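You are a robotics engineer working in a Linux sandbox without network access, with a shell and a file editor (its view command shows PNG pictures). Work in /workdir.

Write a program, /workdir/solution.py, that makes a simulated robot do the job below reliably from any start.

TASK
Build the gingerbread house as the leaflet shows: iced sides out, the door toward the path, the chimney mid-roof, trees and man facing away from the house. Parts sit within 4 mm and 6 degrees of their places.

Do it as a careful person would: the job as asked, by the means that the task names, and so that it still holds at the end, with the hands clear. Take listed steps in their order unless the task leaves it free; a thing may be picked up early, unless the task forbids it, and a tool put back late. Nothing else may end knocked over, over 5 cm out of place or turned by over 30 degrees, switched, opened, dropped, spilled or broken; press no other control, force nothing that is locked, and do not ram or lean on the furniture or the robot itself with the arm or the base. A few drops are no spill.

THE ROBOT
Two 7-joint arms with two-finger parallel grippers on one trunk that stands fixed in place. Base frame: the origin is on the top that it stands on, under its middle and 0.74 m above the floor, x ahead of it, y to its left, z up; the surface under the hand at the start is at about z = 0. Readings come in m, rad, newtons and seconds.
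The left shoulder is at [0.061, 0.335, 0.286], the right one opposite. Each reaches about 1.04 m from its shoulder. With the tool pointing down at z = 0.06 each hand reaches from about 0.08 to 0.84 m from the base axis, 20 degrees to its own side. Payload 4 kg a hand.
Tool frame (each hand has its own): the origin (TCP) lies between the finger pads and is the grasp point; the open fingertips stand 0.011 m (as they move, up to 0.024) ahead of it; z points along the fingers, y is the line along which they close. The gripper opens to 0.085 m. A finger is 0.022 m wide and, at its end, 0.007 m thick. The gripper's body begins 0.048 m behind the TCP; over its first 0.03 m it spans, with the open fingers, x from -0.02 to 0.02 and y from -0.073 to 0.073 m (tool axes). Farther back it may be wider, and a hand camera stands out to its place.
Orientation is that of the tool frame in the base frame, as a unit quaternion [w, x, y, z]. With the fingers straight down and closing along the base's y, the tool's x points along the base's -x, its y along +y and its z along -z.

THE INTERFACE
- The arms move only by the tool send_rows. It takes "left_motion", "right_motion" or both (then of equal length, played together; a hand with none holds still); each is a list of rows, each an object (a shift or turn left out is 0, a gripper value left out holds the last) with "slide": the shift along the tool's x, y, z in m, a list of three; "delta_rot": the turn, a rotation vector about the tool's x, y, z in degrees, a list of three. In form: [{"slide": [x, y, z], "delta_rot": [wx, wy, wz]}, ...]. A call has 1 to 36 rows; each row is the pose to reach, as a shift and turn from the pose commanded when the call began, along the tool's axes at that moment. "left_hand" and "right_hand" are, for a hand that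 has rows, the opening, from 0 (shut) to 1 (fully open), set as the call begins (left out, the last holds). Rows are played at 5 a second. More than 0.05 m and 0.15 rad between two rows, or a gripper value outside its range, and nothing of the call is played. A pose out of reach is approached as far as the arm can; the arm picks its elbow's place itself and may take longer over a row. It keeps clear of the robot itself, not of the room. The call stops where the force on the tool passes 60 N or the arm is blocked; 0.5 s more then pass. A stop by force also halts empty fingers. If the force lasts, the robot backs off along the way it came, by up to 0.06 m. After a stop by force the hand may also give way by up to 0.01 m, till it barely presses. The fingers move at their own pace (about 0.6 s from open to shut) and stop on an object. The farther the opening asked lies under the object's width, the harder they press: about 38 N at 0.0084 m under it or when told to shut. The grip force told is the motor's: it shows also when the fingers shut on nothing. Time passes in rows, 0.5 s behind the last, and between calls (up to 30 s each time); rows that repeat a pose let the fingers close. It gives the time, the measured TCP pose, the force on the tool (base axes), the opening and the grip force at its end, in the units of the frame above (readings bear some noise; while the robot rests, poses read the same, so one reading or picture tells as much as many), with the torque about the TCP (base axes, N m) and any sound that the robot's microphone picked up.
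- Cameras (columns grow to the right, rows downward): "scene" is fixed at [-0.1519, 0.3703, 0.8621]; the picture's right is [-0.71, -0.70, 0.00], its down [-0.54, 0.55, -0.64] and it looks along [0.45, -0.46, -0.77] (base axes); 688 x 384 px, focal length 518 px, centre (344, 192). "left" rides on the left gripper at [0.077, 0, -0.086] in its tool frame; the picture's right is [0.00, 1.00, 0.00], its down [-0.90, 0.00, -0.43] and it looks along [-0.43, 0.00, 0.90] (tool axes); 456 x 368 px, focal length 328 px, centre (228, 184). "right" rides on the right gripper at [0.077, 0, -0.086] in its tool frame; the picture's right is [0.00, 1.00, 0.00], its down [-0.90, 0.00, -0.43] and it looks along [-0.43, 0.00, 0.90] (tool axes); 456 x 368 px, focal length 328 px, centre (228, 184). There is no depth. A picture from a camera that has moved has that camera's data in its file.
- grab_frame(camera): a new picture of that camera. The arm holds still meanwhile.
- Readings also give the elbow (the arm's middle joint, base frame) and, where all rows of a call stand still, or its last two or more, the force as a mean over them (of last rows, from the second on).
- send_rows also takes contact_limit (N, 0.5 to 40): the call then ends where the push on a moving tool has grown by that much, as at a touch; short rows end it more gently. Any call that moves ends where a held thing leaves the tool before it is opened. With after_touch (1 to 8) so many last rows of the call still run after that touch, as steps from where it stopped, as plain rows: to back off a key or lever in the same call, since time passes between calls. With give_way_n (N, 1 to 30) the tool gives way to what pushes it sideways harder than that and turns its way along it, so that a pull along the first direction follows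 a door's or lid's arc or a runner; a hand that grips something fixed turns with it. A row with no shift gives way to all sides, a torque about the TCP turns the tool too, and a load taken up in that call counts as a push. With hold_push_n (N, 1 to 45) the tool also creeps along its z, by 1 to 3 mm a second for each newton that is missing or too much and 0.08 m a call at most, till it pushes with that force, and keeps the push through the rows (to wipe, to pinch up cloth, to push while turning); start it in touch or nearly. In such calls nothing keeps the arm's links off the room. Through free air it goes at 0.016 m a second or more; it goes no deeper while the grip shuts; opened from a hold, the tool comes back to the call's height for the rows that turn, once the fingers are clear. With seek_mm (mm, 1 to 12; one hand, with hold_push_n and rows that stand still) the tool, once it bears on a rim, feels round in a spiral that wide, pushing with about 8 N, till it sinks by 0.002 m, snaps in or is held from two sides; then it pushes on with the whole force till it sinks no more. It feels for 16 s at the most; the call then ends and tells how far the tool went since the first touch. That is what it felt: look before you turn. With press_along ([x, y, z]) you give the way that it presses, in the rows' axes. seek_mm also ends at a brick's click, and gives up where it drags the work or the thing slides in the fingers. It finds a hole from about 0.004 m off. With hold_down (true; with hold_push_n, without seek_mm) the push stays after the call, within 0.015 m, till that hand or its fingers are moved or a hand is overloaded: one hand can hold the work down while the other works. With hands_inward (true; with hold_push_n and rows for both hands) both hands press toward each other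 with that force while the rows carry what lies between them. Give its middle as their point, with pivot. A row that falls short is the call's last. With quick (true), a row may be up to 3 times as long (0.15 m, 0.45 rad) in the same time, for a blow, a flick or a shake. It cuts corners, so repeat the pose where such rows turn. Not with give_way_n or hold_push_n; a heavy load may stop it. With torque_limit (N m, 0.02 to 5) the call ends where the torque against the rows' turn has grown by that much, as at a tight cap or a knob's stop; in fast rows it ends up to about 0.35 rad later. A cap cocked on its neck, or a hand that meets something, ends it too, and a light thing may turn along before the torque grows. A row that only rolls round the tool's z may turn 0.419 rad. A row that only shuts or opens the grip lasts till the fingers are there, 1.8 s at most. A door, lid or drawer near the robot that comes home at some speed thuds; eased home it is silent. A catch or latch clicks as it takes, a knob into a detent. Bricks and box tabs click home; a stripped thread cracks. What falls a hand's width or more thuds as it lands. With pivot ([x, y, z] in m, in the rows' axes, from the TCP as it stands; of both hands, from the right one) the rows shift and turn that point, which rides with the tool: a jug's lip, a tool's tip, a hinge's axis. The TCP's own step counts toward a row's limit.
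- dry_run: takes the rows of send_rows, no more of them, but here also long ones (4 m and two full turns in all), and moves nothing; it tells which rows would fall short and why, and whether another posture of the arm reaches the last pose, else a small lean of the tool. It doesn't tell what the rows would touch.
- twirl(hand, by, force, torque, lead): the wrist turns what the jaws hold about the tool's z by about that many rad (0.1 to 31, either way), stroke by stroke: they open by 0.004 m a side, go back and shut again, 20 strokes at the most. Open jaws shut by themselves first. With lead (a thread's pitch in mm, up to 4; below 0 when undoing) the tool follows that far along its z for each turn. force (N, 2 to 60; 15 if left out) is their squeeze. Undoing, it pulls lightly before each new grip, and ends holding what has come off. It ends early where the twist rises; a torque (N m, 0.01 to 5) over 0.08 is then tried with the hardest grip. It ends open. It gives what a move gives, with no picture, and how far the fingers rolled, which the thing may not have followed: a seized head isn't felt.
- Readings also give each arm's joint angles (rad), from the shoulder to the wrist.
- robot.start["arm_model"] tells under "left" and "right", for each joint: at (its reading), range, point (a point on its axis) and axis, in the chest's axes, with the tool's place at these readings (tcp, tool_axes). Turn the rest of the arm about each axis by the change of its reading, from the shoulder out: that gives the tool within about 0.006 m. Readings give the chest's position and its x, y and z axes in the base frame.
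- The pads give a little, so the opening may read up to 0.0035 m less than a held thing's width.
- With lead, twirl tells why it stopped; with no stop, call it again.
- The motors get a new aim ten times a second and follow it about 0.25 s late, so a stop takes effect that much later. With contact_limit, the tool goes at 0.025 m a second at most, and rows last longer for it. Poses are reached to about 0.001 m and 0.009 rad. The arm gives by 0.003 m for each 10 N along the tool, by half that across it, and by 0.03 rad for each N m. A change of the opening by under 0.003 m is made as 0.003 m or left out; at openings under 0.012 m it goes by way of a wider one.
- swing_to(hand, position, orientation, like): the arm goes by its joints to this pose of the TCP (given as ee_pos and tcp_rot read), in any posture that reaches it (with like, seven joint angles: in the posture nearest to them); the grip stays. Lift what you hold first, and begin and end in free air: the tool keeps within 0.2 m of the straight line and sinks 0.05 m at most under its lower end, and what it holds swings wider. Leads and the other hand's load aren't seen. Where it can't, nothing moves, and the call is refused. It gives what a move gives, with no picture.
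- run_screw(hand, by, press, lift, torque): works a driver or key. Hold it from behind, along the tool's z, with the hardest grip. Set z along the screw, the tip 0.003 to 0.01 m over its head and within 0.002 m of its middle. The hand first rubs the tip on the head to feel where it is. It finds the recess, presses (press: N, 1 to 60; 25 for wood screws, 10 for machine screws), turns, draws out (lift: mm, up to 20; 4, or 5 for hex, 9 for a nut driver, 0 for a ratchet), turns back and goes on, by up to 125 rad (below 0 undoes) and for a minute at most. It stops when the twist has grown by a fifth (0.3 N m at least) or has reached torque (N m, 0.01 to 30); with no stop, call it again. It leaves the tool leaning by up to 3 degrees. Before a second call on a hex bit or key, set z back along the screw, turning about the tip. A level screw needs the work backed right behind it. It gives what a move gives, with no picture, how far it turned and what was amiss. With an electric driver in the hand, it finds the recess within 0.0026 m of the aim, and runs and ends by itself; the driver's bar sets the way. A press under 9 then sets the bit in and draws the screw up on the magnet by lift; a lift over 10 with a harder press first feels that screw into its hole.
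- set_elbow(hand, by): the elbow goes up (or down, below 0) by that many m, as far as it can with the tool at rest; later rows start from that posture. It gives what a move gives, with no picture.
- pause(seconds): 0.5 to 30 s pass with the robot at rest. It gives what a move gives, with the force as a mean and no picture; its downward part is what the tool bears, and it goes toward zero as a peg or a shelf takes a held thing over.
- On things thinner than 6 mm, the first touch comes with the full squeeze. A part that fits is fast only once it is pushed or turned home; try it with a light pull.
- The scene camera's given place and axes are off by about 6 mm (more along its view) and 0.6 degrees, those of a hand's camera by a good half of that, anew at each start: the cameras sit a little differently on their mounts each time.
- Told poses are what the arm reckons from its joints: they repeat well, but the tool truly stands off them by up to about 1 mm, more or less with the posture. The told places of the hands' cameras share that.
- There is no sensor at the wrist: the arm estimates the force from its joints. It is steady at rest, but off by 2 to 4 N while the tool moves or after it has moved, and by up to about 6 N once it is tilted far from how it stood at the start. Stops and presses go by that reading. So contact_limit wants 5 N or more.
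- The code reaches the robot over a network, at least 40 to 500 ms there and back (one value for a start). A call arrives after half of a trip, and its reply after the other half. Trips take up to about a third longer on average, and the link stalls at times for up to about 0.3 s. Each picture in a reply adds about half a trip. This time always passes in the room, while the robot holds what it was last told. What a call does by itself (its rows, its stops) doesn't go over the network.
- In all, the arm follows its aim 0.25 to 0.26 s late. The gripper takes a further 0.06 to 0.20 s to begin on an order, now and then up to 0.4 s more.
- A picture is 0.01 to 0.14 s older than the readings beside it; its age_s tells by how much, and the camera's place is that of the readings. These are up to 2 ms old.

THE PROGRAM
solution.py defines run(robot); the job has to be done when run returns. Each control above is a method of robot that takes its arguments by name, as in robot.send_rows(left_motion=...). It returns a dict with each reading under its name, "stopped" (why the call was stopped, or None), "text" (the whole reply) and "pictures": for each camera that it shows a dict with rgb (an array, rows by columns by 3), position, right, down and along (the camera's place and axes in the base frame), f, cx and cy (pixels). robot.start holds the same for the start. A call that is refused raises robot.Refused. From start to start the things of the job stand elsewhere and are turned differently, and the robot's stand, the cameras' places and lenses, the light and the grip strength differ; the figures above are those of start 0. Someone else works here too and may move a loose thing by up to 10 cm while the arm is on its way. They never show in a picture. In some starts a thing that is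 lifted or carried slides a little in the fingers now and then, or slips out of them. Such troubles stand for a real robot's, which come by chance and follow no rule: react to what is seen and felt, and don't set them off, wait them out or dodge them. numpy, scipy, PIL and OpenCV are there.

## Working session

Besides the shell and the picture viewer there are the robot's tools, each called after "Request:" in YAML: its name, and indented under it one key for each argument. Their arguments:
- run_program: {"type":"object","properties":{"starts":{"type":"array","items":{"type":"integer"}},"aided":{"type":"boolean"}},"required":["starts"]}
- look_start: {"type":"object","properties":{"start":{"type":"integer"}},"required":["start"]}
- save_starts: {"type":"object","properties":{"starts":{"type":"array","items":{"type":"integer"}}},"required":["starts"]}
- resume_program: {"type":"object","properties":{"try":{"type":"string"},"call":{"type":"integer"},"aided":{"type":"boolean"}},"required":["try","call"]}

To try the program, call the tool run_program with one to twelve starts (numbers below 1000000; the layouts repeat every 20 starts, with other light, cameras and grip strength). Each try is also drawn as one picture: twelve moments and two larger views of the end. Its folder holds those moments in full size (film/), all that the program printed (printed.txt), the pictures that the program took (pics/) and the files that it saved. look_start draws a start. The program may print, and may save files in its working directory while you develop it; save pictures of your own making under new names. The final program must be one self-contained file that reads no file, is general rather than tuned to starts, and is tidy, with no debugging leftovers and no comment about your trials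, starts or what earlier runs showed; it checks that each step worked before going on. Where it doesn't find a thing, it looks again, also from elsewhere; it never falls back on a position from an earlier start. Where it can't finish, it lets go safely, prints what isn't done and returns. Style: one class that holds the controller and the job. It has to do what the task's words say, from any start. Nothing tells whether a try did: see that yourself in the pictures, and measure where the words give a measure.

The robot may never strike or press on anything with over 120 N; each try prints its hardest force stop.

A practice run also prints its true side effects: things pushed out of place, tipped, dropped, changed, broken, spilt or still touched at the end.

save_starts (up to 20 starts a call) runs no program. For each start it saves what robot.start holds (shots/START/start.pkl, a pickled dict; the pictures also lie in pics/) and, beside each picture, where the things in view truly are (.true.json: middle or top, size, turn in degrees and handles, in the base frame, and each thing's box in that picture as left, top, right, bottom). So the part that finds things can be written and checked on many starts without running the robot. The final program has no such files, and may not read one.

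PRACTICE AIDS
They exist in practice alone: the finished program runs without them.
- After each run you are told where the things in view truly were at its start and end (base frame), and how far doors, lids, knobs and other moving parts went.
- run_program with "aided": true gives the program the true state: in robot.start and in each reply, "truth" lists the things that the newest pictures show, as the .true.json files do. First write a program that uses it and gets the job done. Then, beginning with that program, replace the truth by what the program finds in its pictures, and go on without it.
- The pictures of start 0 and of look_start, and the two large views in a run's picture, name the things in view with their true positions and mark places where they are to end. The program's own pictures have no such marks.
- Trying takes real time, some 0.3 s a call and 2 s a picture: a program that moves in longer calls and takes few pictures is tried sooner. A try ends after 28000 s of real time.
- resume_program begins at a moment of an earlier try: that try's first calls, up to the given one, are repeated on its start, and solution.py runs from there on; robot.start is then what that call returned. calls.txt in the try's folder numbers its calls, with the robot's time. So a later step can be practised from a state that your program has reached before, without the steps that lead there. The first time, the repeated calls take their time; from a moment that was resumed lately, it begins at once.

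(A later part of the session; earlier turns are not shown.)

```bash
cd /workdir && sed -n 1,400p src/f_job.py
```

```text
# ---------------------------------------------------------------- the job

SLOPE = turn(x=-50) @ shift(0, -3, -73.2)
# The leaflet's steps: the part, its pose on the cake board, how far it slides down into place and
# on how many of the first steps it rests.
STEPS = [("wall", SLOTS["wall"][0], 9, 0), ("wall", SLOTS["wall"][1], 9, 0),
         ("door gable", shift(y=-10), 63, 2), ("window gable", shift(y=70) @ turn(z=180), 63, 2),
         ("roof", shift(0, 30, 100) @ turn(z=90) @ SLOPE, 17, 4), ("roof", shift(0, 30, 100) @ turn(z=-90) @ SLOPE, 17, 4),
         ("chimney", shift(0, 30, 95.5), 12, 6),
         ("tree", SLOTS["tree"][0], 9, 0), ("tree", SLOTS["tree"][1], 9, 0), ("man", SLOTS["man"][0], 9, 0)]
FAMILIES = [("roof",), ("door gable", "window gable"), ("wall",), ("chimney",), ("tree", "man")]
BOARD_TOP, CAKE_TOP = 12.0, 22.0
HOVER = 70.0
TRIES = 5


class Setback(Exception):
    """A step did not go as planned."""


class HouseBuilder:
    def __init__(self, robot):
        self.robot = robot
        self.rng = np.random.default_rng(0)
        self.hands = [SimpleNamespace(name=name, arm=arm_of(robot.start, name), bias=np.zeros(3), mount=np.eye(4),
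                                      tint=None, load=None, parked=False) for name in ("left", "right")]
        self.steps = [SimpleNamespace(kind=kind, entry=entry, rests_on=rests_on, part=None, tries=0,
                                      poses=[pose, pose @ turn(z=180)] if kind == "chimney" else [pose])
                      for kind, pose, entry, rests_on in STEPS]
        self.parts = [SimpleNamespace(number=number, kind=step.kind, pose=None, last=None)
                      for number, step in enumerate(self.steps)]
        self.cake = self.board = None
        self.read(robot.start)

    # ------------------------------------------------------------ moving the hands

    def read(self, reply):
        for hand in self.hands:
            rotation = Rotation.from_quat(np.roll(reply[f"{hand.name}_tcp_rot"], -1)).as_matrix()
            hand.pose = frame(rotation, 1000 * np.array(reply[f"{hand.name}_ee_pos"]) + hand.bias)
            hand.joints = np.array(reply[f"{hand.name}_joint angles"])
            hand.opening = 1000 * reply[f"{hand.name}_gripper_width"]
            hand.squeeze = reply[f"{hand.name}_gripper_force"]
            if hand.load:
                hand.load.part.pose = hand.pose @ hand.load.pose

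    def other(self, hand):
        return self.hands[hand is self.hands[0]]

    def play(self, hand, poses, **options):
        """Sends the tool through the poses. Tells whether it got to the last one without a touch."""
        hand.parked = False
        for first in range(0, len(poses), 20):
            some = poses[first:first + 20]
            rows = [offset(hand.pose, pose) for pose in some + some[-1:]]
            motion = [{"slide": (row[:3] / 1000).tolist(), "delta_rot": row[3:].tolist()} for row in rows]
            reply = self.robot.send_rows(**{f"{hand.name}_motion": motion}, **options)
            self.read(reply)
            stop = reply["stopped"] or ""
            if hand.load and "left the tool" in stop:
                raise self.dropped(hand)
            if "contact_limit" in options and stop:
                return False
            if stop or norm(offset(hand.pose, some[-1])) > 6:
                raise Setback(f"the {hand.name} hand did not get where it was sent")
        return True

    def move(self, hand, pose, length=15.0, **options):
        return self.play(hand, between(hand.pose, pose, length), **options)

    def set_fingers(self, hand, opening):
        still = [{"slide": [0, 0, 0], "delta_rot": [0, 0, 0]}] * 3
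        self.read(self.robot.send_rows(**{f"{hand.name}_motion": still, f"{hand.name}_hand": opening / 85}))

    def travel(self, hand, target):
        """Goes up as far as needed, across the way that the joints like, and down to the target."""
        strain, joints = posture(hand.arm, target)
        if np.isinf(strain):
            raise Setback(f"the {hand.name} hand cannot reach where it should go")
        shares = np.linspace(0, 1, 25)
        path = forward(hand.arm, hand.joints + np.outer(shares, joints - hand.joints))[0]
        first, last = offset(path[0], hand.pose), offset(path[-1], target)
        path = np.array([pose @ nudge(first + share * (last - first)) for pose, share in zip(path, shares)])
        path[:, 2, 3] = np.linspace(hand.pose[2, 3], target[2, 3], len(path))
        lifts = self.lifts(self.bulk(hand), path)
        path[:, 2, 3] = path[:, 2, 3].clip((path[:, 2, 3] + lifts)[lifts > 0].max(initial=0))
        length, angle = (25, 5) if hand.load else (38, 6.5)
        self.play(hand, between(hand.pose, path[0], length) + paced(path, length, angle) + between(path[-1], target, length))

    def park(self, hand):
        if not hand.parked:
            side = hand.arm.side
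            self.travel(hand, shift(270, 500 * side, 300) @ turn(z=130 * side) @ DOWN)
            hand.parked = True

    # ------------------------------------------------------------ the room for the hands

    def ground(self, points):
        """The height of the table or board under the points."""
        heights = np.zeros(points.shape[:-1])
        for pose, half in ((self.board, (149, 329)), (self.cake, (99.5, 99.5))):
            if pose is not None:
                heights[(np.abs(moved(inv(pose), points)[..., :2]) < half).all(axis=-1)] = pose[2, 3]
        return heights

    def floor(self, points):
        """The ground, with a slope behind the parts board that keeps the hands off the leaflet."""
        if self.board is None:
            return self.ground(points)
        return np.maximum(self.ground(points), ((moved(inv(self.board), points)[..., 0] - 158) / 0.45).clip(0, 270))

    def things(self, without=()):
        """Kind and pose of the boards and of the parts whose places are known."""
        parts = [(part.kind, part.pose) for part in self.parts if all(part is not skipped for skipped in without)]
        return [(kind, pose) for kind, pose in [("board", self.board), ("cake", self.cake)] + parts if pose is not None]

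    def obstacles(self, without=()):
        cloud = np.concatenate([np.zeros((0, 3))] + [moved(pose, shape_of(kind).cloud) for kind, pose in self.things(without)])
        return cloud[cloud[:, 2] > self.ground(cloud) + 2]

    def bulk(self, hand):
        """Points all over the hand and its load, in the tool frame."""
        points = hand_shape(round(hand.opening)).cloud
        return np.r_[points, moved(hand.load.pose, shape_of(hand.load.part.kind).cloud[::3])] if hand.load else points

    def lifts(self, points, poses):
        """How much higher each pose has to be for these points to keep 30 mm from everything."""
        corner, cell = np.array([-200, -800]), 5
        grid = np.mgrid[corner[0]:1000:cell, corner[1]:800:cell, 0:1].squeeze(3).transpose(1, 2, 0).astype(float)
        heights = self.floor(grid).clip(115 if any(part.pose is None for part in self.parts) else 0)

        def cells(cloud):
            index = ((cloud[..., :2] - corner) / cell).round().astype(int).clip(0, np.array(heights.shape) - 1)
            return index[..., 0], index[..., 1]

        cloud = self.obstacles([hand.load.part for hand in self.hands if hand.load])
        np.maximum.at(heights, cells(cloud), cloud[:, 2])
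        heights = cv2.dilate(heights, cv2.getStructuringElement(cv2.MORPH_ELLIPSE, (11, 11)))
        clouds = np.array([moved(pose, points) for pose in poses])
        return (heights[cells(clouds)] + 30 - clouds[..., 2]).max(axis=1)

    # ------------------------------------------------------------ looking

    def look(self, hand):
        picture = self.robot.grab_frame(camera=hand.name)["pictures"][hand.name]
        told = frame(true_rotation([picture[axis] for axis in ("right", "down", "along")]),
                     1000 * np.array(picture["position"]))
        tool = told @ inv(CAMERA)
        hand.bias, hand.pose = hand.bias + tool[:3, 3] - hand.pose[:3, 3], tool
        white = white_of(picture["rgb"])
        rgb = (picture["rgb"] / (white if hand.tint is None else hand.tint * white.mean())).astype(np.float32)
        return SimpleNamespace(pose=told @ hand.mount, tool=tool, focal=picture["f"], rgb=rgb, shares=colour_shares(rgb),
                               centre=np.array([picture["cx"], picture["cy"]]) - 0.5, tint=white / white.mean(),
                               hands=[(hand_shape(round(each.opening)), each.pose) for each in self.hands])

    def look_at(self, hand, point, distance, yaw, tilt=0.0):
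        """A picture of the point from that far, or farther where things stand in the way; None if out of reach."""
        poses = [shift(*point) @ turn(z=yaw) @ turn(y=tilt) @ DOWN @ frame(CAMERA[:3, :3]) @ shift(z=-distance - more)
                 @ inv(CAMERA) for more in range(0, 120, 20)]
        for pose, lift in zip(poses, self.lifts(self.bulk(hand), poses)):
            if lift <= 0 and np.isfinite(posture(hand.arm, pose)[0]):
                self.travel(hand, pose)
                return self.look(hand)
        return None

    def looks(self, hand, aims):
        """Pictures with the open hand; the aims' yaws count toward the hand's own side."""
        self.park(self.other(hand))
        if hand.opening < 80:
            self.set_fingers(hand, 85)
        views = [self.look_at(hand, point, distance, yaw * hand.arm.side, tilt) for point, distance, yaw, tilt in aims]
        return [view for view in views if view]

    def ring(self, hand):
        """Pictures of the cake board from three sides."""
        return self.looks(hand, [(self.cake[:3, 3], *aim) for aim in ((300, 90, 10), (240, 180, 10), (240, 0, 10))])

    def backdrops(self, views, things):
        """For each picture, a drawing of the hands and of these things."""
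        drawings = []
        for view in views:
            drawings.append(blank(view.rgb.shape[:2]))
            for shape, pose in view.hands + [(shape_of(kind), pose) for kind, pose in things]:
                draw(drawings[-1], view, shape, pose)
        return drawings

    def evidence(self, views, things):
        backdrops = self.backdrops(views, things)
        return views, backdrops, [score_planes(view, backdrop) for view, backdrop in zip(views, backdrops)]

    # ------------------------------------------------------------ knowing where things are

    def find_board(self, views, kind, colour, top, things):
        """The fit of the cake board or parts board, wherever it lies."""
        evidence = self.evidence(views, things)
        grid = np.mgrid[40:600:5, -450:450:5, 0:1].reshape(3, -1).T + (0, 0, top + 2)
        spots = likely_spots(*evidence, grid, colour)
        if not len(spots):
            return None
        bottom = top + shape_of(kind).corners[:, 2].min()
        guesses = seek(*evidence, kind, colour, spots, lambda points: np.full(points.shape[:-1], bottom), self.rng)
        found = best_fit(*evidence, kind, guesses)
        return levelled(found.pose, top) if found.support > 0.4 else None

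    def find_cake(self, hand):
        for y, yaw in ((0, 90), (180, 90), (-180, 90), (0, 10), (0, 170)):
            views = self.looks(hand, [((320, y * hand.arm.side, 20), 380, yaw, 0)])
            pose = self.find_board(views, "cake", PINK, CAKE_TOP, []) if views else None
            if pose is not None:
                return self.put_cake(pose)
        raise Setback("the cake board is not to be seen")

    def put_cake(self, pose):
        """Notes where the cake board lies, and with it all that stands on it."""
        for step in self.steps:
            if step.part:
                step.part.pose = pose @ inv(self.cake) @ step.part.pose
        self.cake = pose

    def calibrate(self, hand, views):
        """Finds how the camera truly sits on its mount from its pictures of the cake board. Tells whether they show it."""
        standing = [(step.kind, step.part.pose) for step in self.steps if step.part]
        found = fit(views, self.backdrops(views, standing), shape_of("cake"), self.cake, (5, 5, 0.3, 0.05, 0.05, 3),
                    (12, 8, 5, 3, 2), (4, 4, 4, 0.5, 0.5, 0.5) if hand.tint is None else (0.2, 0.2, 0.2, 0.02, 0.02, 0.02))
        if found.support < 0.55:
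            return False
        self.put_cake(levelled(found.pose, CAKE_TOP))
        if hand.tint is None:
            hand.mount, hand.tint = found.mount, np.median([view.tint for view in views], axis=0)
            for view in views:
                view.pose = view.pose @ found.mount
        return True

    def circle_cake(self, hand):
        """Pictures from around the cake board, which is looked for if it isn't where it was."""
        for attempt in range(3):
            if attempt or self.cake is None:
                self.find_cake(hand)
            views = self.ring(hand)
            if views and self.calibrate(hand, views):
                return views
        raise Setback("the cake board is not to be made out")

    def track_cake(self, views, step, without):
        """Measures the cake board anew, together with the parts that the step rests on."""
        under = self.steps[:step.rests_on]
        shape = make_shape(shape_of("cake").faces
                           + [face for each in under for face in placed(each.poses[0], shape_of(each.kind).faces)])
        things = [thing for thing in self.things([each.part for each in under] + without) if thing[0] != "cake"]
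        found = fit(views, self.backdrops(views, things), shape, self.cake, (2, 2, 0.5, 0.1, 0.1, 1), (10, 6, 4, 2))
        if found.support < 0.55:
            raise Setback("the cake board or the house is not as it was")
        self.put_cake(levelled(found.pose, CAKE_TOP))

    def refit(self, part, views, spread):
        planes = [score_planes(view) for view in views]
        return rated_fit(views, self.backdrops(views, self.things([part])), planes, part.kind, part.pose, spread)

    def miss(self, step, pose):
        """How far a part at that pose is from the step's place; up to 1 counts as there."""
        middle = shift(*shape_of(step.kind).middle)
        errors = [offset(self.cake @ goal @ middle, pose @ middle) for goal in step.poses]
        return min(max(norm(error[:3]) / 3.3, norm(error[3:]) / 5) for error in errors)

    def tick_off(self):
        for step in self.steps:
            step.part = next((part for part in self.parts if part.kind == step.kind and part.pose is not None
                              and self.miss(step, part.pose) <= 1), None)

    def covered(self, step):
        """Whether a part stands in its place on top of this step's."""
        return any(later.part and any(step is each for each in self.steps[:later.rests_on]) for later in self.steps)

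    def confirm_parts(self, views):
        """Measures the known parts anew, from the top of the house down, and forgets those that are gone."""
        standing = [step.part for step in self.steps[::-1] if step.part]
        for part in standing + [part for part in self.parts if all(part is not each for each in standing)]:
            if part.pose is None or any(step.part is part and self.covered(step) for step in self.steps):
                continue
            found = self.refit(part, views, (4, 4, 4, 4, 4, 4))
            if found.length > 12:
                part.last, part.pose = part.pose, found.pose if found.sure else None
                self.tick_off()

    def search_parts(self, views):
        """Looks for the missing parts in whatever gingerbread the known ones don't explain."""
        grid = np.mgrid[20:600:5, -450:450:5, 3:165:6].reshape(3, -1).T.astype(float)
        for family in 2 * [family for family in FAMILIES for part in self.parts if part.kind in family]:
            missing = {part.kind: part for part in self.parts if part.pose is None and part.kind in family}
            if not missing:
                continue
            evidence = self.evidence(views, self.things())
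            grid = likely_spots(*evidence, grid, BROWN)
            guesses = [part.last for part in missing.values() if part.last is not None]
            if len(grid):
                guesses += seek(*evidence, str(self.rng.choice(list(missing))), BROWN, grid, self.ground, self.rng)[:3]
            fits = [best_fit(*evidence, kind, guesses) for kind in missing if guesses]
            best = max((found for found in fits if found.sure), key=lambda found: found.merit, default=None)
            if best:
                missing[best.kind].pose = best.pose

    def tell_apart(self, views, parts):
        """With all the others drawn in, settles which way round each part is, and which of its family."""
        for family in FAMILIES:
            members = [part for part in parts if part.kind in family and part.pose is not None]
            fits = []
            for part in members:
                evidence = self.evidence(views, self.things([part]))
                fits.append({kind: best_fit(*evidence, kind, [part.pose]) for kind in family})
            best = max(permutations(part.kind for part in members),
                       key=lambda kinds: sum(found[kind].merit for found, kind in zip(fits, kinds)))
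            for part, found, kind in zip(members, fits, best):
                part.kind, part.pose = kind, found[kind].pose if found[kind].sure else None

    def take_stock(self, views):
        self.confirm_parts(views)
        missing = [part for part in self.parts if part.pose is None]
        self.search_parts(views)
        self.tell_apart(views, missing)
        self.tick_off()
        return all(part.pose is not None for part in self.parts)

    def survey(self):
        """Finds the boards and all parts; while one is missing, from more places."""
        views = []
        hands = sorted(self.hands, key=lambda hand: hand.parked)
        for hand in hands:
            y = hand.arm.side
            views += self.circle_cake(hand)
            views += self.looks(hand, [((320, 220 * y, 20), 380, 25, 0), ((320, 200 * y, 20), 380, 90, 0),
                                       ((370, 270 * y, 20), 380, 150, 0)])
        for attempt in range(3):
            if self.board is None:
                self.board = self.find_board(views, "board", SLATE, BOARD_TOP, self.things())
        if self.board is None:
            raise Setback("the parts board is not to be seen")
        if self.board[0, 0] < 0:
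            self.board = self.board @ turn(z=180)
        for hand in hands[::-1]:
            if self.take_stock(views):
                return
            y = hand.arm.side
            views += self.looks(hand, [((200, 300 * y, 10), 300, 100, 0), ((160, 60 * y, 10), 300, 170, 0),
                                       ((470, 60 * y, 10), 320, 10, 0), ((470, 330 * y, 10), 320, 30, 0),
                                       (self.cake[:3, 3], 280, 270, 0)])
        self.take_stock(views)

    # ------------------------------------------------------------ choosing hand and grasp

    def effort(self, hand, grasp, tool, cloud):
        """What it costs to have the tool there with that grasp: infinite without room or reach."""
        corners = moved(tool, hand_shape(round(grasp.width)).corners)
        if tool[2, 2] > -0.4 or (corners[:, 2] - self.floor(corners)).min() < 0.5:
            return np.inf
        gap = min(hand_gap(pose, grasp.opening, cloud) for pose in (tool, tool @ shift(z=-25), shift(z=20) @ tool))
        if gap < 1:
            return np.inf
        strain = max(posture(hand.arm, pose)[0] for pose in (tool, shift(z=40) @ tool @ shift(z=-HOVER)))
        return strain + max(6 - gap, 0) ** 2 / 10

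    def best_goal(self, hand, grasp, step, cloud):
        return min(((self.effort(hand, grasp, self.cake @ goal @ grasp.pose, cloud), i) for i, goal in enumerate(step.poses)))

    def plan(self, step):
        """The part, hand and grasp for the step, and whether the other hand has to take the part over."""
        parts = [part for part in self.free_parts(step)]
        parts.sort(key=lambda part: -self.strays(part))
        for stray in (True, False):
            options, picks = [], []
            for part in [part for part in parts if self.strays(part) == stray]:
                cloud = self.obstacles([part])
                for grasp, hand in product(grasps_of(step.kind), self.hands):
                    if grasp.cost > min([option[0] for option in options], default=np.inf):
                        break
                    cost = grasp.cost + self.effort(hand, grasp, part.pose @ grasp.pose, cloud)
                    cost += 0.1 * hand.parked + 0.2 * (part.pose[1, 3] * hand.arm.side < 0)
                    if np.isfinite(cost):
                        picks.append((cost, part, hand, grasp, True))
                        cost += self.best_goal(hand, grasp, step, cloud)[0]
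                    if np.isfinite(cost):
                        options.append((cost, part, hand, grasp, False))
            if not options:
                for cost, part, hand, grasp, over in sorted(picks, key=lambda pick: pick[0])[:8]:
                    cost += self.meeting(hand, grasp, grasp.pose, part, step)[0]
                    if np.isfinite(cost):
                        options.append((cost, part, hand, grasp, over))
            if options:
                return min(options, key=lambda option: option[0])[1:]
        raise Setback(f"there is no way to take hold of the {step.kind}")

    def free_parts(self, step):
        return [part for part in self.parts if part.kind == step.kind and part.pose is not None
                and all(each.part is not part for each in self.steps)]

    def strays(self, part):
        """Whether the part lies over the cake board, where it is in the way."""
        return bool((np.abs(moved(inv(self.cake) @ part.pose, shape_of(part.kind).corners)[:, :2]).max(axis=1) < 95).any())

    def meeting(self, giver, first, held, part, step):
        """Cost, grasp and the part's pose for handing it over; held is the giver's tool in the part's frame."""
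```

```bash
cd /workdir && sed -n '401,$p' src/f_job.py
```

```text
        taker, cloud = self.other(giver), self.obstacles([part])
        fingers = np.concatenate([moved(held @ shift(z=-back), hand_shape(round(first.opening)).edge_points)
                                  for back in (0, 15)])
        best = (np.inf, None, None)
        for grasp in grasps_of(step.kind):
            if grasp.cost + 2 > best[0]:
                break
            gap = min(hand_gap(grasp.pose @ shift(z=-back), grasp.opening, fingers) for back in (0, 25))
            cost = grasp.cost + max(12 - gap, 0) / 3 + self.best_goal(taker, grasp, step, cloud)[0] if gap > 4 else np.inf
            if not cost + 2 < best[0]:
                continue
            across = unit(grasp.pose[:3, 2] - held[:3, 2]) * giver.arm.side
            up = -grasp.pose[:3, 2] - held[:3, 2] + 0.1 * held[:3, 0]
            up = unit(up - across * (up @ across))
            upright = frame(np.array([np.cross(across, up), across, up])) @ shift(*-shape_of(step.kind).middle)
            points = np.r_[moved(held, hand_shape(85).cloud), moved(grasp.pose, hand_shape(85).cloud), shape_of(step.kind).corners]
            pitches = range(0, 360, 45) if grasp.pose[:3, 2] @ held[:3, 2] < -0.9 else (-25, 0, 25)
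            poses = [shift(x, y, 100) @ turn(y=pitch) @ upright for x, y, pitch in product((290, 370), (-150, 150), pitches)]
            for pose, lift in zip(poses, self.lifts(points, poses)):
                pose = shift(z=lift + 1) @ pose
                strain = sum(max(posture(hand.arm, pose @ tool @ shift(z=-back))[0] for back in (0, 120))
                             for hand, tool in ((giver, held), (taker, grasp.pose)))
                if cost + strain + pose[2, 3] / 100 < best[0]:
                    best = (cost + strain + pose[2, 3] / 100, grasp, pose)
        return best

    # ------------------------------------------------------------ handling parts

    def dropped(self, hand):
        part, hand.load = hand.load.part, None
        part.last, part.pose = hand.source @ inv(hand.grasp.pose), None
        return Setback(f"the {part.kind} slipped out of the {hand.name} hand")

    def withdraw(self, hand, distance=HOVER):
        """Opens the fingers and draws them back along themselves."""
        hand.load = None
        self.set_fingers(hand, hand.grasp.opening)
        clear = hand.pose @ shift(z=-30)
        self.play(hand, between(hand.pose, clear, 8) + between(clear, hand.pose @ shift(z=-distance), 20))

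    def grip(self, hand, part, grasp):
        """From the hand's place before the part: looks at it once more, closes in and grips it lightly."""
        hand.grasp = grasp
        self.set_fingers(hand, 0)
        self.set_fingers(hand, grasp.opening)
        for _ in range(3):
            found = self.refit(part, [self.look(hand)], (3, 3, 2, 2, 2, 3))
            if not found.sure:
                raise Setback(f"the {part.kind} is not where it was")
            part.pose = found.pose
            hand.source = part.pose @ grasp.pose
            before = hand.source @ shift(z=-HOVER)
            if norm(offset(hand.pose, before)) < 5:
                break
            self.move(hand, before)
        near = hand.source @ shift(z=10 - HOVER)
        self.play(hand, between(hand.pose, near, 5) + between(near, hand.source, 5), contact_limit=7)
        if norm(offset(hand.pose, hand.source)[:3]) < 4:
            for tighter in (0, 1.2, 2.4):
                self.set_fingers(hand, grasp.shut - tighter)
                if hand.squeeze > 2:
                    hand.load = SimpleNamespace(part=part, pose=inv(hand.pose) @ part.pose)
                    return
                self.set_fingers(hand, grasp.opening)
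        self.withdraw(hand)
        raise Setback(f"the {hand.name} hand got no hold on the {part.kind}")

    def measure_load(self, hand, view):
        """Finds how the part sits in the fingers."""
        part = hand.load.part
        found = fit_held(view, self.backdrops([view], self.things([part]))[0], part.kind, hand.grasp, hand.opening)
        if found.support < 0.55:
            raise Setback(f"the {part.kind} sits badly in the hand") if hand.squeeze > 1 else self.dropped(hand)
        hand.load.pose, part.pose = inv(view.tool) @ found.pose, found.pose

    def pick(self, hand, part, grasp):
        self.park(self.other(hand))
        self.travel(hand, part.pose @ grasp.pose @ shift(z=-HOVER))
        self.grip(hand, part, grasp)
        self.move(hand, shift(z=20) @ hand.pose, 6)
        self.move(hand, shift(z=max(self.lifts(self.bulk(hand), [hand.pose])[0], 10)) @ hand.pose, 25)
        self.measure_load(hand, self.look(hand))

    def hand_over(self, giver, step):
        taker, part = self.other(giver), giver.load.part
        cost, grasp, pose = self.meeting(giver, giver.grasp, inv(giver.load.pose), part, step)
        if np.isinf(cost):
            raise Setback(f"the {part.kind} cannot be handed over")
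        self.travel(giver, pose @ inv(giver.load.pose))
        self.measure_load(giver, self.look(giver))
        self.travel(taker, part.pose @ grasp.pose @ shift(z=-120))
        self.move(taker, part.pose @ grasp.pose @ shift(z=-HOVER))
        self.grip(taker, part, grasp)
        self.withdraw(giver, 120)
        self.park(giver)
        self.measure_load(taker, self.look(taker))

    def set_in(self, hand, step):
        """Lines the load up over its place, lowers it till it is seated and lets go."""
        part = hand.load.part

        def goal():
            grasp = SimpleNamespace(**{**vars(hand.grasp), "pose": inv(hand.load.pose)})
            cost, which = self.best_goal(hand, grasp, step, self.obstacles([part]))
            if np.isinf(cost):
                raise Setback(f"the {part.kind} has moved in the fingers so that it cannot be set in")
            return step.poses[which] @ shift(z=1.3 if step.kind == "roof" else 0)

        def tool(height):
            return shift(z=height) @ self.cake @ place @ inv(hand.load.pose)

        place = goal()
        self.travel(hand, tool(step.entry + 40))
        for _ in range(3):
            for height, allowed in ((40, 4), (6, 1.5)):
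                for _ in range(3):
                    if norm(offset(hand.pose, tool(step.entry + height))) > 2:
                        self.move(hand, tool(step.entry + height), 10)
                    view = self.look(hand)
                    self.measure_load(hand, view)
                    self.track_cake([view], step, [])
                    error = (self.cake @ place)[:2, 3] - part.pose[:2, 3]
                    if norm(np.r_[error, offset(part.pose, self.cake @ place)[3:]]) < allowed:
                        break
                    goal()
            depth = 4 if hand.grasp.face and step.kind != "roof" else 1.5
            self.play(hand, between(hand.pose, tool(step.entry + 3), 3) + between(tool(step.entry + 3), tool(3), 3)
                      + between(tool(3), tool(-depth), 1.5), contact_limit=6)
            self.measure_load(hand, self.look(hand))
            if self.miss(step, part.pose) < 1.4:
                break
            self.move(hand, shift(z=step.entry + 15 + (self.cake @ place - part.pose)[2, 3]) @ hand.pose, 5)
        else:
            raise Setback(f"the {part.kind} does not go into its place")
        self.withdraw(hand)
        return part

    def check(self, hand, part, step):
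        """Measures a part that was just set in, from where the hand is and from its side."""
        views = [self.look(hand)]
        middle = moved(part.pose, shape_of(part.kind).middle)
        outward = -part.pose[:3, 1]
        yaw = np.degrees(np.arctan2(-outward[1], -outward[0]))
        side = self.look_at(hand, middle, 200, yaw) or self.look_at(hand, middle, 200, yaw + 180)
        views += [side] if side else []
        self.track_cake(views, step, [])
        found = self.refit(part, views, (3, 3, 3, 3, 3, 3))
        part.pose = found.pose
        if not found.sure or self.miss(step, part.pose) > 1:
            raise Setback(f"the {part.kind} is not in its place")
        self.tick_off()

    def carry_out(self, step):
        part, hand, grasp, two_hands = self.plan(step)
        self.pick(hand, part, grasp)
        if two_hands:
            self.hand_over(hand, step)
            hand = self.other(hand)
        self.set_in(hand, step)
        self.check(hand, part, step)

    def put_back(self, hand):
        """Lowers the load where it was taken, or else where the hand is, and lets go."""
        self.park(self.other(hand))
        self.travel(hand, shift(z=max(self.lifts(self.bulk(hand), [hand.source])[0], 0)) @ hand.source)
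        points = moved(hand.pose, self.bulk(hand))
        self.move(hand, shift(z=(self.ground(points) - points[:, 2]).max() - 2) @ hand.pose, 3, contact_limit=6)
        self.withdraw(hand)

    # ------------------------------------------------------------ the whole job

    def next_step(self):
        return next((step for step in self.steps if not step.part and step.tries < TRIES and self.free_parts(step)
                     and all(each.part for each in self.steps[:step.rests_on]) and not self.covered(step)), None)

    def build(self):
        known = inspected = False
        setbacks = 0
        while setbacks < 12:
            try:
                for hand in self.hands:
                    if hand.load:
                        self.put_back(hand)
                if not known:
                    self.survey()
                    known = True
                step = self.next_step()
                if step:
                    step.tries += 1
                    inspected = False
                    self.carry_out(step)
                elif inspected:
                    break
                else:
                    inspected = True
                    self.confirm_parts(self.circle_cake(min(self.hands, key=lambda hand: hand.parked)))
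                    known = all(step.part for step in self.steps)
            except (Setback, self.robot.Refused) as reason:
                print(f"Looking again: {reason}.")
                setbacks, known = setbacks + 1, False
        self.finish()

    def finish(self):
        for hand in self.hands:
            try:
                if hand.load:
                    self.put_back(hand)
                self.park(hand)
            except (Setback, self.robot.Refused) as reason:
                print(f"The {hand.name} hand stays where it is: {reason}.")
        undone = [step.kind for step in self.steps if not step.part]
        print(f"Not in place: {', '.join(undone)}." if undone else "The gingerbread house is built.")


def run(robot):
    HouseBuilder(robot).build()
```

```bash
cd /workdir && cat dev/t25.py && cat dev/wrap.py && cat dev/rp.py && cat dev/fake.py && cat lg
```

```text
from dev.rp import *
from scipy.ndimage import gaussian_filter1d as gf
S=pickle.load(open('/tmp/held2.pkl','rb'))
K=dict(thr=1.5,cap=3.5,low=-.7,reg=.15,pen=4.,tol=1.4,sx=.4,sz=.5,st=.3,pen2=5,w=11,q=50,kw=.12,sw=1.)
for a in sys.argv[1:]:
    if '=' in a: exec('K["%s"]=%s'%tuple(a.split('=')))
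def slide(view,plane,kind,hold,tip,thick,first):
    outline=shape_of(kind).faces[0][0]*(1,0,1); sides=np.roll(outline,-1,axis=0)-outline; sides/=norm(sides,axis=1,keepdims=True)
    pads=view.tool@shift(z=tip-12)
    plane=np.where(view.rgb[...,0]<.17,0,plane)
    ends=project(view,moved(inv(view.pose)@view.tool,[(0,0,-10),(40,0,60)])); rows=np.arange(368,dtype=np.float32)
    line=np.c_[ends[0,0]+(rows-ends[0,1])*(ends[1,0]-ends[0,0])/(ends[1,1]-ends[0,1]),rows]
    brown=lookup(cv2.blur(plane,(5,1)),line)
    band=cv2.remap(view.rgb,(line[:,None]+np.arange(-80,81)[:,None]*(.25,0)).astype(np.float32),None,cv2.INTER_CUBIC)
    grey=np.sqrt(band[:,60:101].mean(axis=(1,2))+.02)
    warm=gf(gf(band@(1,1,-2),1.5,axis=0),3,axis=1,order=1)
    width=(warm[:,90:].argmin(axis=1)+90-warm[:,:70].argmax(axis=1))/4; clear=np.minimum(-warm[:,90:].min(axis=1),warm[:,:70].max(axis=1))>.004
    sharp=np.abs(gf(grey,1,order=1))-np.abs(gf(grey,4,order=1)); noise=np.percentile(abs(sharp),K['q'])*1.5
    pk=np.flatnonzero((sharp[1:-1]>sharp[2:])&(sharp[1:-1]>=sharp[:-2]))+1; a,b,c=sharp[pk-1],sharp[pk],sharp[pk+1]; at=pk+(c-a)/(2*(2*b-a-c)); st=K['cap']*np.tanh((b/noise-K['thr'])/K['cap'])
    e=(st[:,None]-.5*((rows[:-1]+.5-at[:,None])/K['tol'])**2).max(axis=0).clip(K['low'])
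    def rate(slips):
        P=np.tile(np.eye(4),(len(slips),1,1)); P[:,:3,:3]=Rotation.from_rotvec(slips[:,2:]*(0,1,0),degrees=True).as_matrix(); P[:,0,3]=slips[:,0];P[:,2,3]=slips[:,1]
        P=pads@P@inv(pads)@view.tool@hold; seen=inv(view.pose)@P
        pts=outline@seen[:,:3,:3].transpose(0,2,1)+seen[:,None,:3,3]
        r=project(view,pts)[...,1].astype(np.float32); q=(1/pts[...,2]).astype(np.float32)
        near=np.zeros((len(slips),368),np.float32); face=np.full(near.shape,-2)
        for i in range(-1,len(outline)-1):
            share=(rows-r[:,i,None])/(r[:,i+1]-r[:,i]+1e-6)[:,None]
            d=(q[:,i,None]+share*(q[:,i+1]-q[:,i])[:,None])*((share>=0)&(share<=1))
            face[d>near]=i%len(outline); near=np.maximum(near,d)
        corner=(face[:,1:]!=face[:,:-1])&(((sides@sides.T)[face[:,1:],face[:,:-1]]<.92)|(np.abs(np.diff(near,axis=1))>.03*near[:,1:])); corner[:,1:]&=~corner[:,:-1]
        sc=corner@e+K['reg']*((near>0)@brown)
        fitw=[(K['kw']*(np.exp(-.5*((width-t*view.focal*near)/K['sw'])**2)-.2)*(near>0))@clear for t in thick]
        sc=sc+np.max(fitw,axis=0); T=np.array(thick)[np.argmax(fitw,axis=0)]
        x,z,a=np.abs(slips.T)
        if first: return sc-.5*(x/1.5)**2-.5*(z/1.5)**2-.5*(a/1)**2,P,T
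        return sc-np.minimum(.5*(x/K['sx'])**2+.5*(a/K['st'])**2,K['pen2']+a/3+x)-np.minimum(.5*(z/K['sz'])**2,K['pen']+z/15),P,T
    if first: g=np.array(list(product(np.arange(-3,3.1,.33),np.arange(-2,2.1,.5),np.arange(-2,2.1,.5))),float)
    else: g=np.array(list(product((-1,-.5,0,.5,1),np.arange(-15,30,.5),(0,-1,1,-2,2,-3,3,-4.5,4.5,-6,6))),float)
    sc,P,T=rate(g); i=sc.argmax(); return inv(view.tool)@P[i],g[i],T[i]
rng=np.random.default_rng(0); res={}; t0=time.time()
for x,g,pose,tool,rgb,plane,w in S:
    if x['kind']=='chimney' or (x['run'][-2:]=='33' and x['i']>121): continue
    if 'k' in K and x['kind'] not in K['k']: continue
    v=SimpleNamespace(pose=pose,tool=tool,rgb=np.pad(rgb.astype(np.float32),((0,0),(178,178),(0,0)),mode='reflect'),focal=327.9,centre=np.array([227.5,183.5]))
    plane=np.pad(plane.astype(np.float32),((0,0),(178,178))); mid=shape_of(x['kind']).middle*(1,0,1)
    if x['by']=='pick':
        A0,s,T=slide(v,plane,x['kind'],inv(g.pose),fingertip(g.width),np.arange(5.2,6.6,.1),True); d0=x['dev']; A=A0
        if 'f' in sys.argv: print('first',x['run'][-2:],x['i'],x['kind'],s,'%.1f %.1f'%(T,w))
        continue
    for mode in ('slid','still'):
        hold=shift(z=0 if mode=='still' else -rng.uniform(4,22))@A0
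        P,s,_=slide(v,plane,x['kind'],hold,fingertip(g.width),[T],False); err=moved(P,mid)-moved(A0,mid)-(x['dev']-d0)
        res.setdefault((x['kind'],mode),[]).append(err)
        if 'v' in sys.argv and (abs(err[2])>3.5 or mode=='still' and norm(s)>1.2): print(mode,x['run'][-2:],x['i'],x['kind'],s,err,x['dev'],x['tilt'])
for k,e in sorted(res.items()):
    e=np.array(e); print(k,len(e),'z pct',np.percentile(abs(e[:,2]),[50,75,90,100]),'n>3.5',(abs(e[:,2])>3.5).sum())
print(time.time()-t0)

# ================================================================ DEV ONLY
import pickle as _pk, sys as _sys, time as _tm, traceback as _tb
np.set_printoptions(precision=1, suppress=True, linewidth=220)
_D = SimpleNamespace(t=0, truth=None, looks=[], calls=0, b=None, out=None)
def _p(*a): print('[%6.1f c%d cpu%d]' % (_D.t, _D.calls, _tm.process_time()), *a, file=_D.out, flush=True)
class _Spy:
    def __init__(s, r): s.r = r; s.start = r.start; s.Refused = r.Refused
    def __getattr__(s, n):
        f = getattr(s.r, n)
        def g(**k):
            _D.calls += 1
            r = f(**k)
            _D.t = r.get('t', _D.t)
            if r.get('truth'): _D.truth = r['truth']
            if r.get('stopped'): _p('   STOP', r['stopped'][:110], [r[h + '_wrist_force'] for h in ('left', 'right') if h + '_motion' in k])
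            if n != 'grab_frame':
                extra = [l for l in r['text'].split('\n') if not l.startswith(('left', 'right', 'chest', 't:', 'stopped'))]
                if extra: _p('   TEXT', extra)
            return r
        return g
def _true(kind, pose):
    if not _D.truth or pose is None: return ''
    name = {'cake': 'cake board', 'board': 'parts board'}.get(kind, 'gingerbread ' + kind)
    mid = shape_of(kind).middle * (1, kind == 'roof', kind not in BOARDS); c = moved(pose, mid)
    ts = [t for t in _D.truth if t['name'] == name]
    if not ts: return 'no truth'
    t = min(ts, key=lambda t: norm(np.array(t['centre']) * 1000 - c))
    yaw = np.degrees(np.arctan2(pose[1, 0], pose[0, 0]))
    return 'ERR %s yaw %.1f/%s tilt %s' % (c - np.array(t['centre']) * 1000, yaw, t.get('yaw'), t.get('tilt'))
def _six(P): return None if P is None else offset(np.eye(4), P)
def _after(name, show):
    f = getattr(HouseBuilder, name)
    def g(s, *a, **k):
        r = f(s, *a, **k); show(s, r, *a); return r
    setattr(HouseBuilder, name, g)
def _before(name, show):
    f = getattr(HouseBuilder, name)
    def g(s, *a, **k):
        show(s, *a); return f(s, *a, **k)
    setattr(HouseBuilder, name, g)
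def _look(s, v, hand):
    _D.looks.append(dict(call=_D.calls, cam=hand.name, pose=v.pose.copy(), tool=v.tool, tint=hand.tint, mount=hand.mount, truth=_D.truth, t=_D.t, by=_sys._getframe(2).f_code.co_name,
                         hands=[(h.opening, h.pose) for h in s.hands], things=s.things(), grasp=vars(hand.grasp) if hasattr(hand, 'grasp') else None,
                         load=hand.load.part.kind if hand.load else None))
_after('look', _look)
_fit0 = fit
def fit(*a, **k):
    _D.fit = _fit0(*a, **k); return _D.fit
_fit_held0 = fit_held
def fit_held(view, backdrop, kind, grasp, opening):
    f = _fit_held0(view, backdrop, kind, grasp, opening)
    _p('   held L%d' % (len(_D.looks) - 1), kind, offset(view.tool, f.pose @ grasp.pose), 'sup %.2f len %d w %.1f' % (f.support, f.length, opening), _true(kind, f.pose)); return f
_after('find_board', lambda s, r, v, kind, *a: _p('find', kind, _six(r), 'sup %.2f' % _D.fit.support, _true(kind, r)))
_after('calibrate', lambda s, r, hand, v: _p('calibrate', hand.name, r, 'sup %.2f' % _D.fit.support, _six(hand.mount), _true('cake', s.cake)))
def _track(s, views, step, *a):
    old = s.cake
    try: return _track0(s, views, step, *a)
    finally: _p('   cake', offset(old, s.cake), 'sup %.2f len %d' % (_D.fit.support, _D.fit.length), _true('cake', s.cake))
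_track0 = HouseBuilder.track_cake; HouseBuilder.track_cake = _track
_after('refit', lambda s, f, part, v, sp: _p('   refit L%d' % (len(_D.looks) - 1), part.kind, offset(part.pose, f.pose), 'sup %.2f share %.2f len %d' % (f.support, f.share, f.length), _true(part.kind, f.pose)))
def _stock(s, r, v):
    for part in s.parts: _p('  part', part.kind, _six(part.pose), _true(part.kind, part.pose))
    _p('done', [int(bool(x.part)) for x in s.steps])
_after('take_stock', _stock)
_after('plan', lambda s, r, step: _p('PLAN', step.kind, _six(r[0].pose), r[1].name, 'grasp', _six(r[2].pose), 'w', r[2].width, 'cost %.2f' % r[2].cost, 'two' if r[3] else ''))
_after('set_fingers', lambda s, r, hand, o: hand.squeeze > .5 and o > 0 and _p('   fingers', hand.name, 'ask %.1f w %.1f F %.1f' % (o, hand.opening, hand.squeeze)))
_after('miss', lambda s, r, step, pose: _sys._getframe(2).f_code.co_name in ('set_in', 'check') and _p('   miss', _sys._getframe(2).f_code.co_name, '%.2f' % r, offset(s.cake @ step.poses[0] @ shift(*shape_of(step.kind).middle), pose @ shift(*shape_of(step.kind).middle))))
_before('put_back', lambda s, hand: _p('PUT BACK', hand.name))
_before('hand_over', lambda s, hand, step: _p('HAND OVER', hand.name))
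_before('survey', lambda s: _p('SURVEY'))
def _print(*a): _p('>>>', *a); _sys.__stdout__.write(' '.join(map(str, a)) + '\n')
_bp = print
def print(*a, **k):
    if k: _bp(*a, **k)
    else: _p('>>>', *a); _bp(*a)
def _prelude(b): pass
def run(robot):
    _D.out = open('log.txt', 'w')
    b = _D.b = HouseBuilder(_Spy(robot))
    try:
        _prelude(b); b.build()
    except Exception:
        _p(_tb.format_exc()); raise
    finally:
        _pk.dump(_D.looks, open('looks.pkl', 'wb')); _p('END')
from dev.lib import *
from PIL import Image
import json
class Run:
    def __init__(s,name):
        s.d=f'/workdir/runs/{name}'; s.L=pickle.load(open(s.d+'/looks.pkl','rb'))
        s.files=sorted([f for f in glob.glob(s.d+'/pics/*.png') if not f.split('/')[-1].startswith('000_')],key=lambda f:int(f.split('/')[-1].split('_')[0]))
        assert len(s.files)==len(s.L),(len(s.files),len(s.L))
        s.mount={};s.tint={}
        for l in s.L:
            if l['tint'] is not None: s.mount[l['cam']]=l['mount']; s.tint[l['cam']]=l['tint']
    def view(s,i,mount=None):
        l=s.L[i]; raw=np.array(Image.open(s.files[i]).convert('RGB')); w=white_of(raw); c=l['cam']
        rgb=(raw/(s.tint[c]*w.mean())).astype(np.float32)
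        return SimpleNamespace(pose=l['tool']@CAMERA@(s.mount[c] if mount is None else mount),tool=l['tool'],focal=327.9,rgb=rgb,shares=colour_shares(rgb),centre=np.array([227.5,183.5]),tint=w/w.mean(),raw=raw,
            hands=[(hand_shape(round(o)),P) for o,P in l['hands']],opening=l['hands'][c=='right'][0],cam=c)
    def builder(s,i=None):
        start=pickle.load(open('/workdir/shots/0/start.pkl','rb')); b=HouseBuilder(SimpleNamespace(start=start))
        if i is not None:
            for k,P in s.L[i]['things']:
                if k in BOARDS: setattr(b,k,P)
                else: next(p for p in b.parts if p.kind==k and p.pose is None).pose=P
            if b.cake is not None: b.tick_off()
        return b
    def truth(s,idx): return truths([dict(truth=s.L[i]['truth']) for i in idx])
def six(P): return None if P is None else offset(np.eye(4),P)
def bgr(v): return v.raw[...,::-1].copy()
"""kinematic stand-in robot for smoke tests"""
import glob,pickle,json,sys,os,time
SRC=''.join(open(f).read() for f in sorted(glob.glob('/workdir/src/*.py')))+open('/workdir/dev/wrap.py').read()
exec(compile(SRC,'/workdir/dev/_all.py','exec')); open('/workdir/dev/_all.py','w').write(SRC)
RGB=np.array([(.52,.33,.2),(.9,.9,.9),(.75,.27,.25),(.25,.45,.26),(.9,.73,.28),(.9,.66,.7),(.75,.62,.45),(.25,.29,.31),(.08,.08,.08),(.7,.68,.62)])
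class Fake:
    class Refused(Exception): pass
    def __init__(s,n,yaw=-90):
        s.start=pickle.load(open(f'/workdir/shots/{n}/start.pkl','rb')); s.t=0
        s.arm={h:arm_of(s.start,h) for h in('left','right')}
        s.pose={h:frame(Rotation.from_quat(np.roll(s.start[h+'_tcp_rot'],-1)).as_matrix(),1000*np.array(s.start[h+'_ee_pos'])) for h in s.arm}
        s.w={h:85 for h in s.arm}; s.F={h:0 for h in s.arm}; s.held={h:None for h in s.arm}
        B=shift(314,20,12)@turn(z=1); s.B=B; s.C=B@shift(-5,0,10)@turn(z=yaw)
        kinds=['wall','wall','door gable','window gable','tree','man','tree']
        s.parts=[[k,B@shift(x,y)@turn(z=-90)] for k,(x,y,_,_) in zip(kinds,RACKS)]
        s.parts+=[['roof',B@shift(x,-190,3)@turn(z=-90)@shift(0,-36,0)@turn(x=-90)] for x in(0,99)]+[['chimney',B@shift(30,-300,0)@turn(z=30)]]
        s.mount={h:nudge([2,-2,3,.3,-.2,.3]) for h in s.arm}
    def reply(s):
        r=dict(t=s.t,stopped=None,text='t: 0')
        for h in s.arm:
            st,q=posture(s.arm[h],s.pose[h])
            r.update({h+'_ee_pos':s.pose[h][:3,3]/1000,h+'_tcp_rot':np.roll(Rotation.from_matrix(s.pose[h][:3,:3]).as_quat(),1),h+'_joint angles':q,h+'_gripper_width':s.w[h]/1000,h+'_gripper_force':s.F[h],h+'_wrist_force':[0,0,0]})
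        return r
    def send_rows(s,contact_limit=None,**k):
        h='left' if 'left_motion' in k else 'right'; rows=k[h+'_motion']; assert 1<=len(rows)<=36
        if h+'_hand' in k:
            w=k[h+'_hand']*85; assert 0<=w<=85.001; s.w[h]=w; s.F[h]=0; s.held[h]=None
            for p in s.parts:
                q=moved(inv(s.pose[h])@p[1],shape_of(p[0]).cloud); tip=fingertip(w); q=q[(abs(q[:,0])<11)&(q[:,2]<tip)&(q[:,2]>tip-38)&(abs(q[:,1])<w/2+9)]
                if len(q) and np.ptp(q[:,1])>w: s.w[h]=min(w+2,np.ptp(q[:,1])); s.F[h]=6; s.held[h]=(p,inv(s.pose[h])@p[1])
        P0=s.pose[h]; last=P0
        for row in rows:
            P=P0@nudge(np.r_[np.array(row['slide'])*1000,row['delta_rot']]); d=offset(last,P)
            assert norm(d[:3])<50 and norm(d[3:])<8.59,d
            last=P; s.t+=.2
            if np.isinf(posture(s.arm[h],P)[0]): _p('!!! unreachable row',_six(P))
            for p in s.parts:
                if not(s.held[h] and s.held[h][0] is p) and hand_gap(P,s.w[h],moved(p[1],shape_of(p[0]).cloud))<.01: _p('!!! hand hits',p[0])
        s.pose[h]=last; s.t+=.5
        if s.held[h]:
            p,rel=s.held[h]; p[1]=last@rel; c=moved(p[1],shape_of(p[0]).corners); g=22 if abs(moved(inv(s.C),c.mean(0))[:2]).max()<99 else 12
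            if c[:,2].min()<g: p[1]=shift(z=g-c[:,2].min())@p[1]; s.held[h]=(p,inv(last)@p[1])
        return s.reply()
    def grab_frame(s,camera):
        T=s.pose[camera]@CAMERA; v=SimpleNamespace(pose=T@s.mount[camera],focal=327.9*2,centre=np.array([455.5,367.5])); d=blank((736,912)); d.value[:]=UNKNOWN*20+19
        for sh,P in [(hand_shape(round(s.w[h])),s.pose[h]) for h in s.arm]+[(shape_of('board'),s.B),(shape_of('cake'),s.C)]+[(shape_of(k),P) for k,P in s.parts]:
            draw(d,v,sh,P,sh.colours*20+((sh.normals@P[:3,:3].T@unit(np.array([.3,.2,1]))+1)*9.9).astype(int))
        im=RGB[d.value//20]*(.45+.55*(d.value%20)/19)[...,None]; im=cv2.resize((im*255).astype(np.uint8),(456,368),interpolation=cv2.INTER_AREA); s.im=im
        truth=[dict(name='gingerbread '+k,centre=moved(P,shape_of(k).middle*(1,k=='roof',1))/1000) for k,P in s.parts]+[dict(name='cake board',centre=s.C[:3,3]/1000),dict(name='parts board',centre=s.B[:3,3]/1000)]
        return dict(truth=truth,pictures={camera:dict(rgb=im,position=T[:3,3]/1000,right=T[:3,0],down=T[:3,1],along=T[:3,2],f=327.9,cx=228.,cy=184.)})
if __name__=='__main__':
    os.makedirs('/tmp/fake',exist_ok=True); os.chdir('/tmp/fake'); r=Fake(0)
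    if len(sys.argv)>1: exec(sys.argv[1])
    run(r)
#!/bin/sh
# lg run pattern [context]
sed -e 's/ cpu[0-9]*//' -e 's/  */ /g' -e 's/\[ /[/g' -e 's/ \]/]/g' -e 's/stopped in row \([0-9]*\) (\([a-z]*\) hand): the force on the tool changed[^[]*/touch row \1 /' runs/$1/log.txt | grep -E ${3:+-B$3} "$2" | cut -c1-${W:-170}
```

```bash
cd /workdir && cat dev/t21.py dev/t23.py; ls -la /tmp/*.pkl; ls runs; cat dev/ex14.py
```

```text
from dev.rp import *
import re
# dataset of held views
D=[]
for run in sys.argv[1:]:
    R=Run(run); log=open(R.d+'/log.txt').read()
    for i,l in enumerate(R.L):
        m=re.search(r'held L%d (.*?) \[(.*?)\] sup (\S+) len (\S+) w (\S+) ERR \[(.*?)\] yaw (\S+) tilt (\S+)'%i,log)
        if not m: continue
        kind=m[1]; ts=[t for t in l['truth'] if t['name']=='gingerbread '+kind]
        t=min(ts,key=lambda t:norm(np.array(t['centre'])*1000-l['tool'][:3,3]))
        g=l['grasp']; mid=shape_of(kind).middle*(1,kind=='roof',1)
        dev=moved(inv(l['tool']),np.array(t['centre'])*1000)-moved(inv(g['pose']),mid)
        D.append(dict(run=run,i=i,kind=kind,by=l['by'],dev=dev,tilt=t.get('tilt'),err=np.array(m[6].split(),float),sup=float(m[3]),face=g['face'],est=np.array(m[2].split(),float),centre=np.array(t['centre'])*1000))
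pickle.dump(D,open('/tmp/held.pkl','wb'))
for k in KINDS[:-1]:
    d=[x for x in D if x['kind']==k]; e=np.array([norm(x['err']) for x in d])
    print(k,len(d),'err pct',np.percentile(e,[50,75,90,100]),'n>4',(e>4).sum())
    for x in d:
        if norm(x['err'])>4 or norm(x['dev'])>4: print('    ',x['run'][-7:],x['i'],x['by'],'dev',x['dev'].round(1),'tilt',x['tilt'],'err',x['err'],x['sup'])
from dev.rp import *
D=pickle.load(open('/tmp/held.pkl','rb'))
def prep():
    RR={}; out=[]
    for x in D:
        R=RR.get(x['run']) or Run(x['run']); RR[x['run']]=R; l=R.L[x['i']]; g=SimpleNamespace(**l['grasp'])
        if abs(g.pose[1,1])<.9: continue
        v=R.view(x['i']); held=min((t for t in l['things'] if t[0]==x['kind']),key=lambda t:norm(t[1][:3,3]-v.tool[:3,3]))
        bd=HouseBuilder.backdrops(None,[v],[t for t in l['things'] if t is not held])[0]
        c=slice(178,278)
        out.append((x,g,v.pose,v.tool,v.rgb[:,c].astype(np.float16),score_planes(v,bd)[BROWN][:,c].astype(np.float16),v.opening))
    pickle.dump(out,open('/tmp/held2.pkl','wb'))
prep()
-rw-r--r-- 1 agent agent    89199 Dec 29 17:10 /tmp/held.pkl
-rw-r--r-- 1 agent agent 73810253 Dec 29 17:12 /tmp/held2.pkl
002_start14
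003_start0
004_start0
005_start0
006_start0
007_start0
007_start3
007_start9
008_start14
008_start17
008_start3
008_start9
009_start1
009_start3
010_start22
010_start24
010_start25
010_start26
010_start27
010_start28
010_start29
010_start30
011_start24
011_start25
011_start26
011_start30
012_start24
012_start25
012_start26
012_start30
013_start24
013_start25
013_start26
014_start0
015_start0
016_start31
016_start32
016_start33
016_start34
016_start38
016_start42
017_start0

def run(robot):
    _D.out = open('log.txt', 'w')
    b = HouseBuilder(robot); L, R = b.hands
    def dry(hand, poses):
        rows = [offset(hand.pose, p) for p in poses]
        r = robot.dry_run(**{hand.name + '_motion': [{"slide": (x[:3] / 1000).tolist(), "delta_rot": x[3:].tolist()} for x in rows]})
        return r
    b.park(R)
    b.travel(L, shift(300, -100, 250) @ DOWN)
    r = dry(L, [shift(200, -244, 130) @ DOWN, shift(200, -244, 60) @ DOWN]); _p(r.keys(), {k: v for k, v in r.items() if k not in ('pictures',)})
    for yaw in (0, 180):
        for x, y in product((150, 200, 250, 300), (-150, -200, -250, -300, -350)):
            r = dry(L, [shift(x, y, 250) @ turn(z=yaw*.99) @ DOWN, shift(x, y, 130) @ turn(z=yaw*.99) @ DOWN, shift(x, y, 60) @ turn(z=yaw*.99) @ DOWN])
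            _p(yaw, x, y, r['text'][:400].replace('\n', ' | '))
    for P in [shift(201, -244, 170) @ turn(z=-90) @ DOWN, shift(201, -244, 170) @ turn(z=90) @ DOWN, shift(250, -326, 170) @ turn(z=-90) @ DOWN, shift(250, -326, 170) @ turn(z=90) @ DOWN]:
        try: b.travel(L, P); _p('ok')
        except Setback as e: _p('fail', e)
        _p(offset(L.pose, P), L.joints, posture(L.arm, P))
        r = robot.pause(seconds=.5); _p(r['text'])
        b.travel(L, shift(300, -100, 250) @ DOWN)
```

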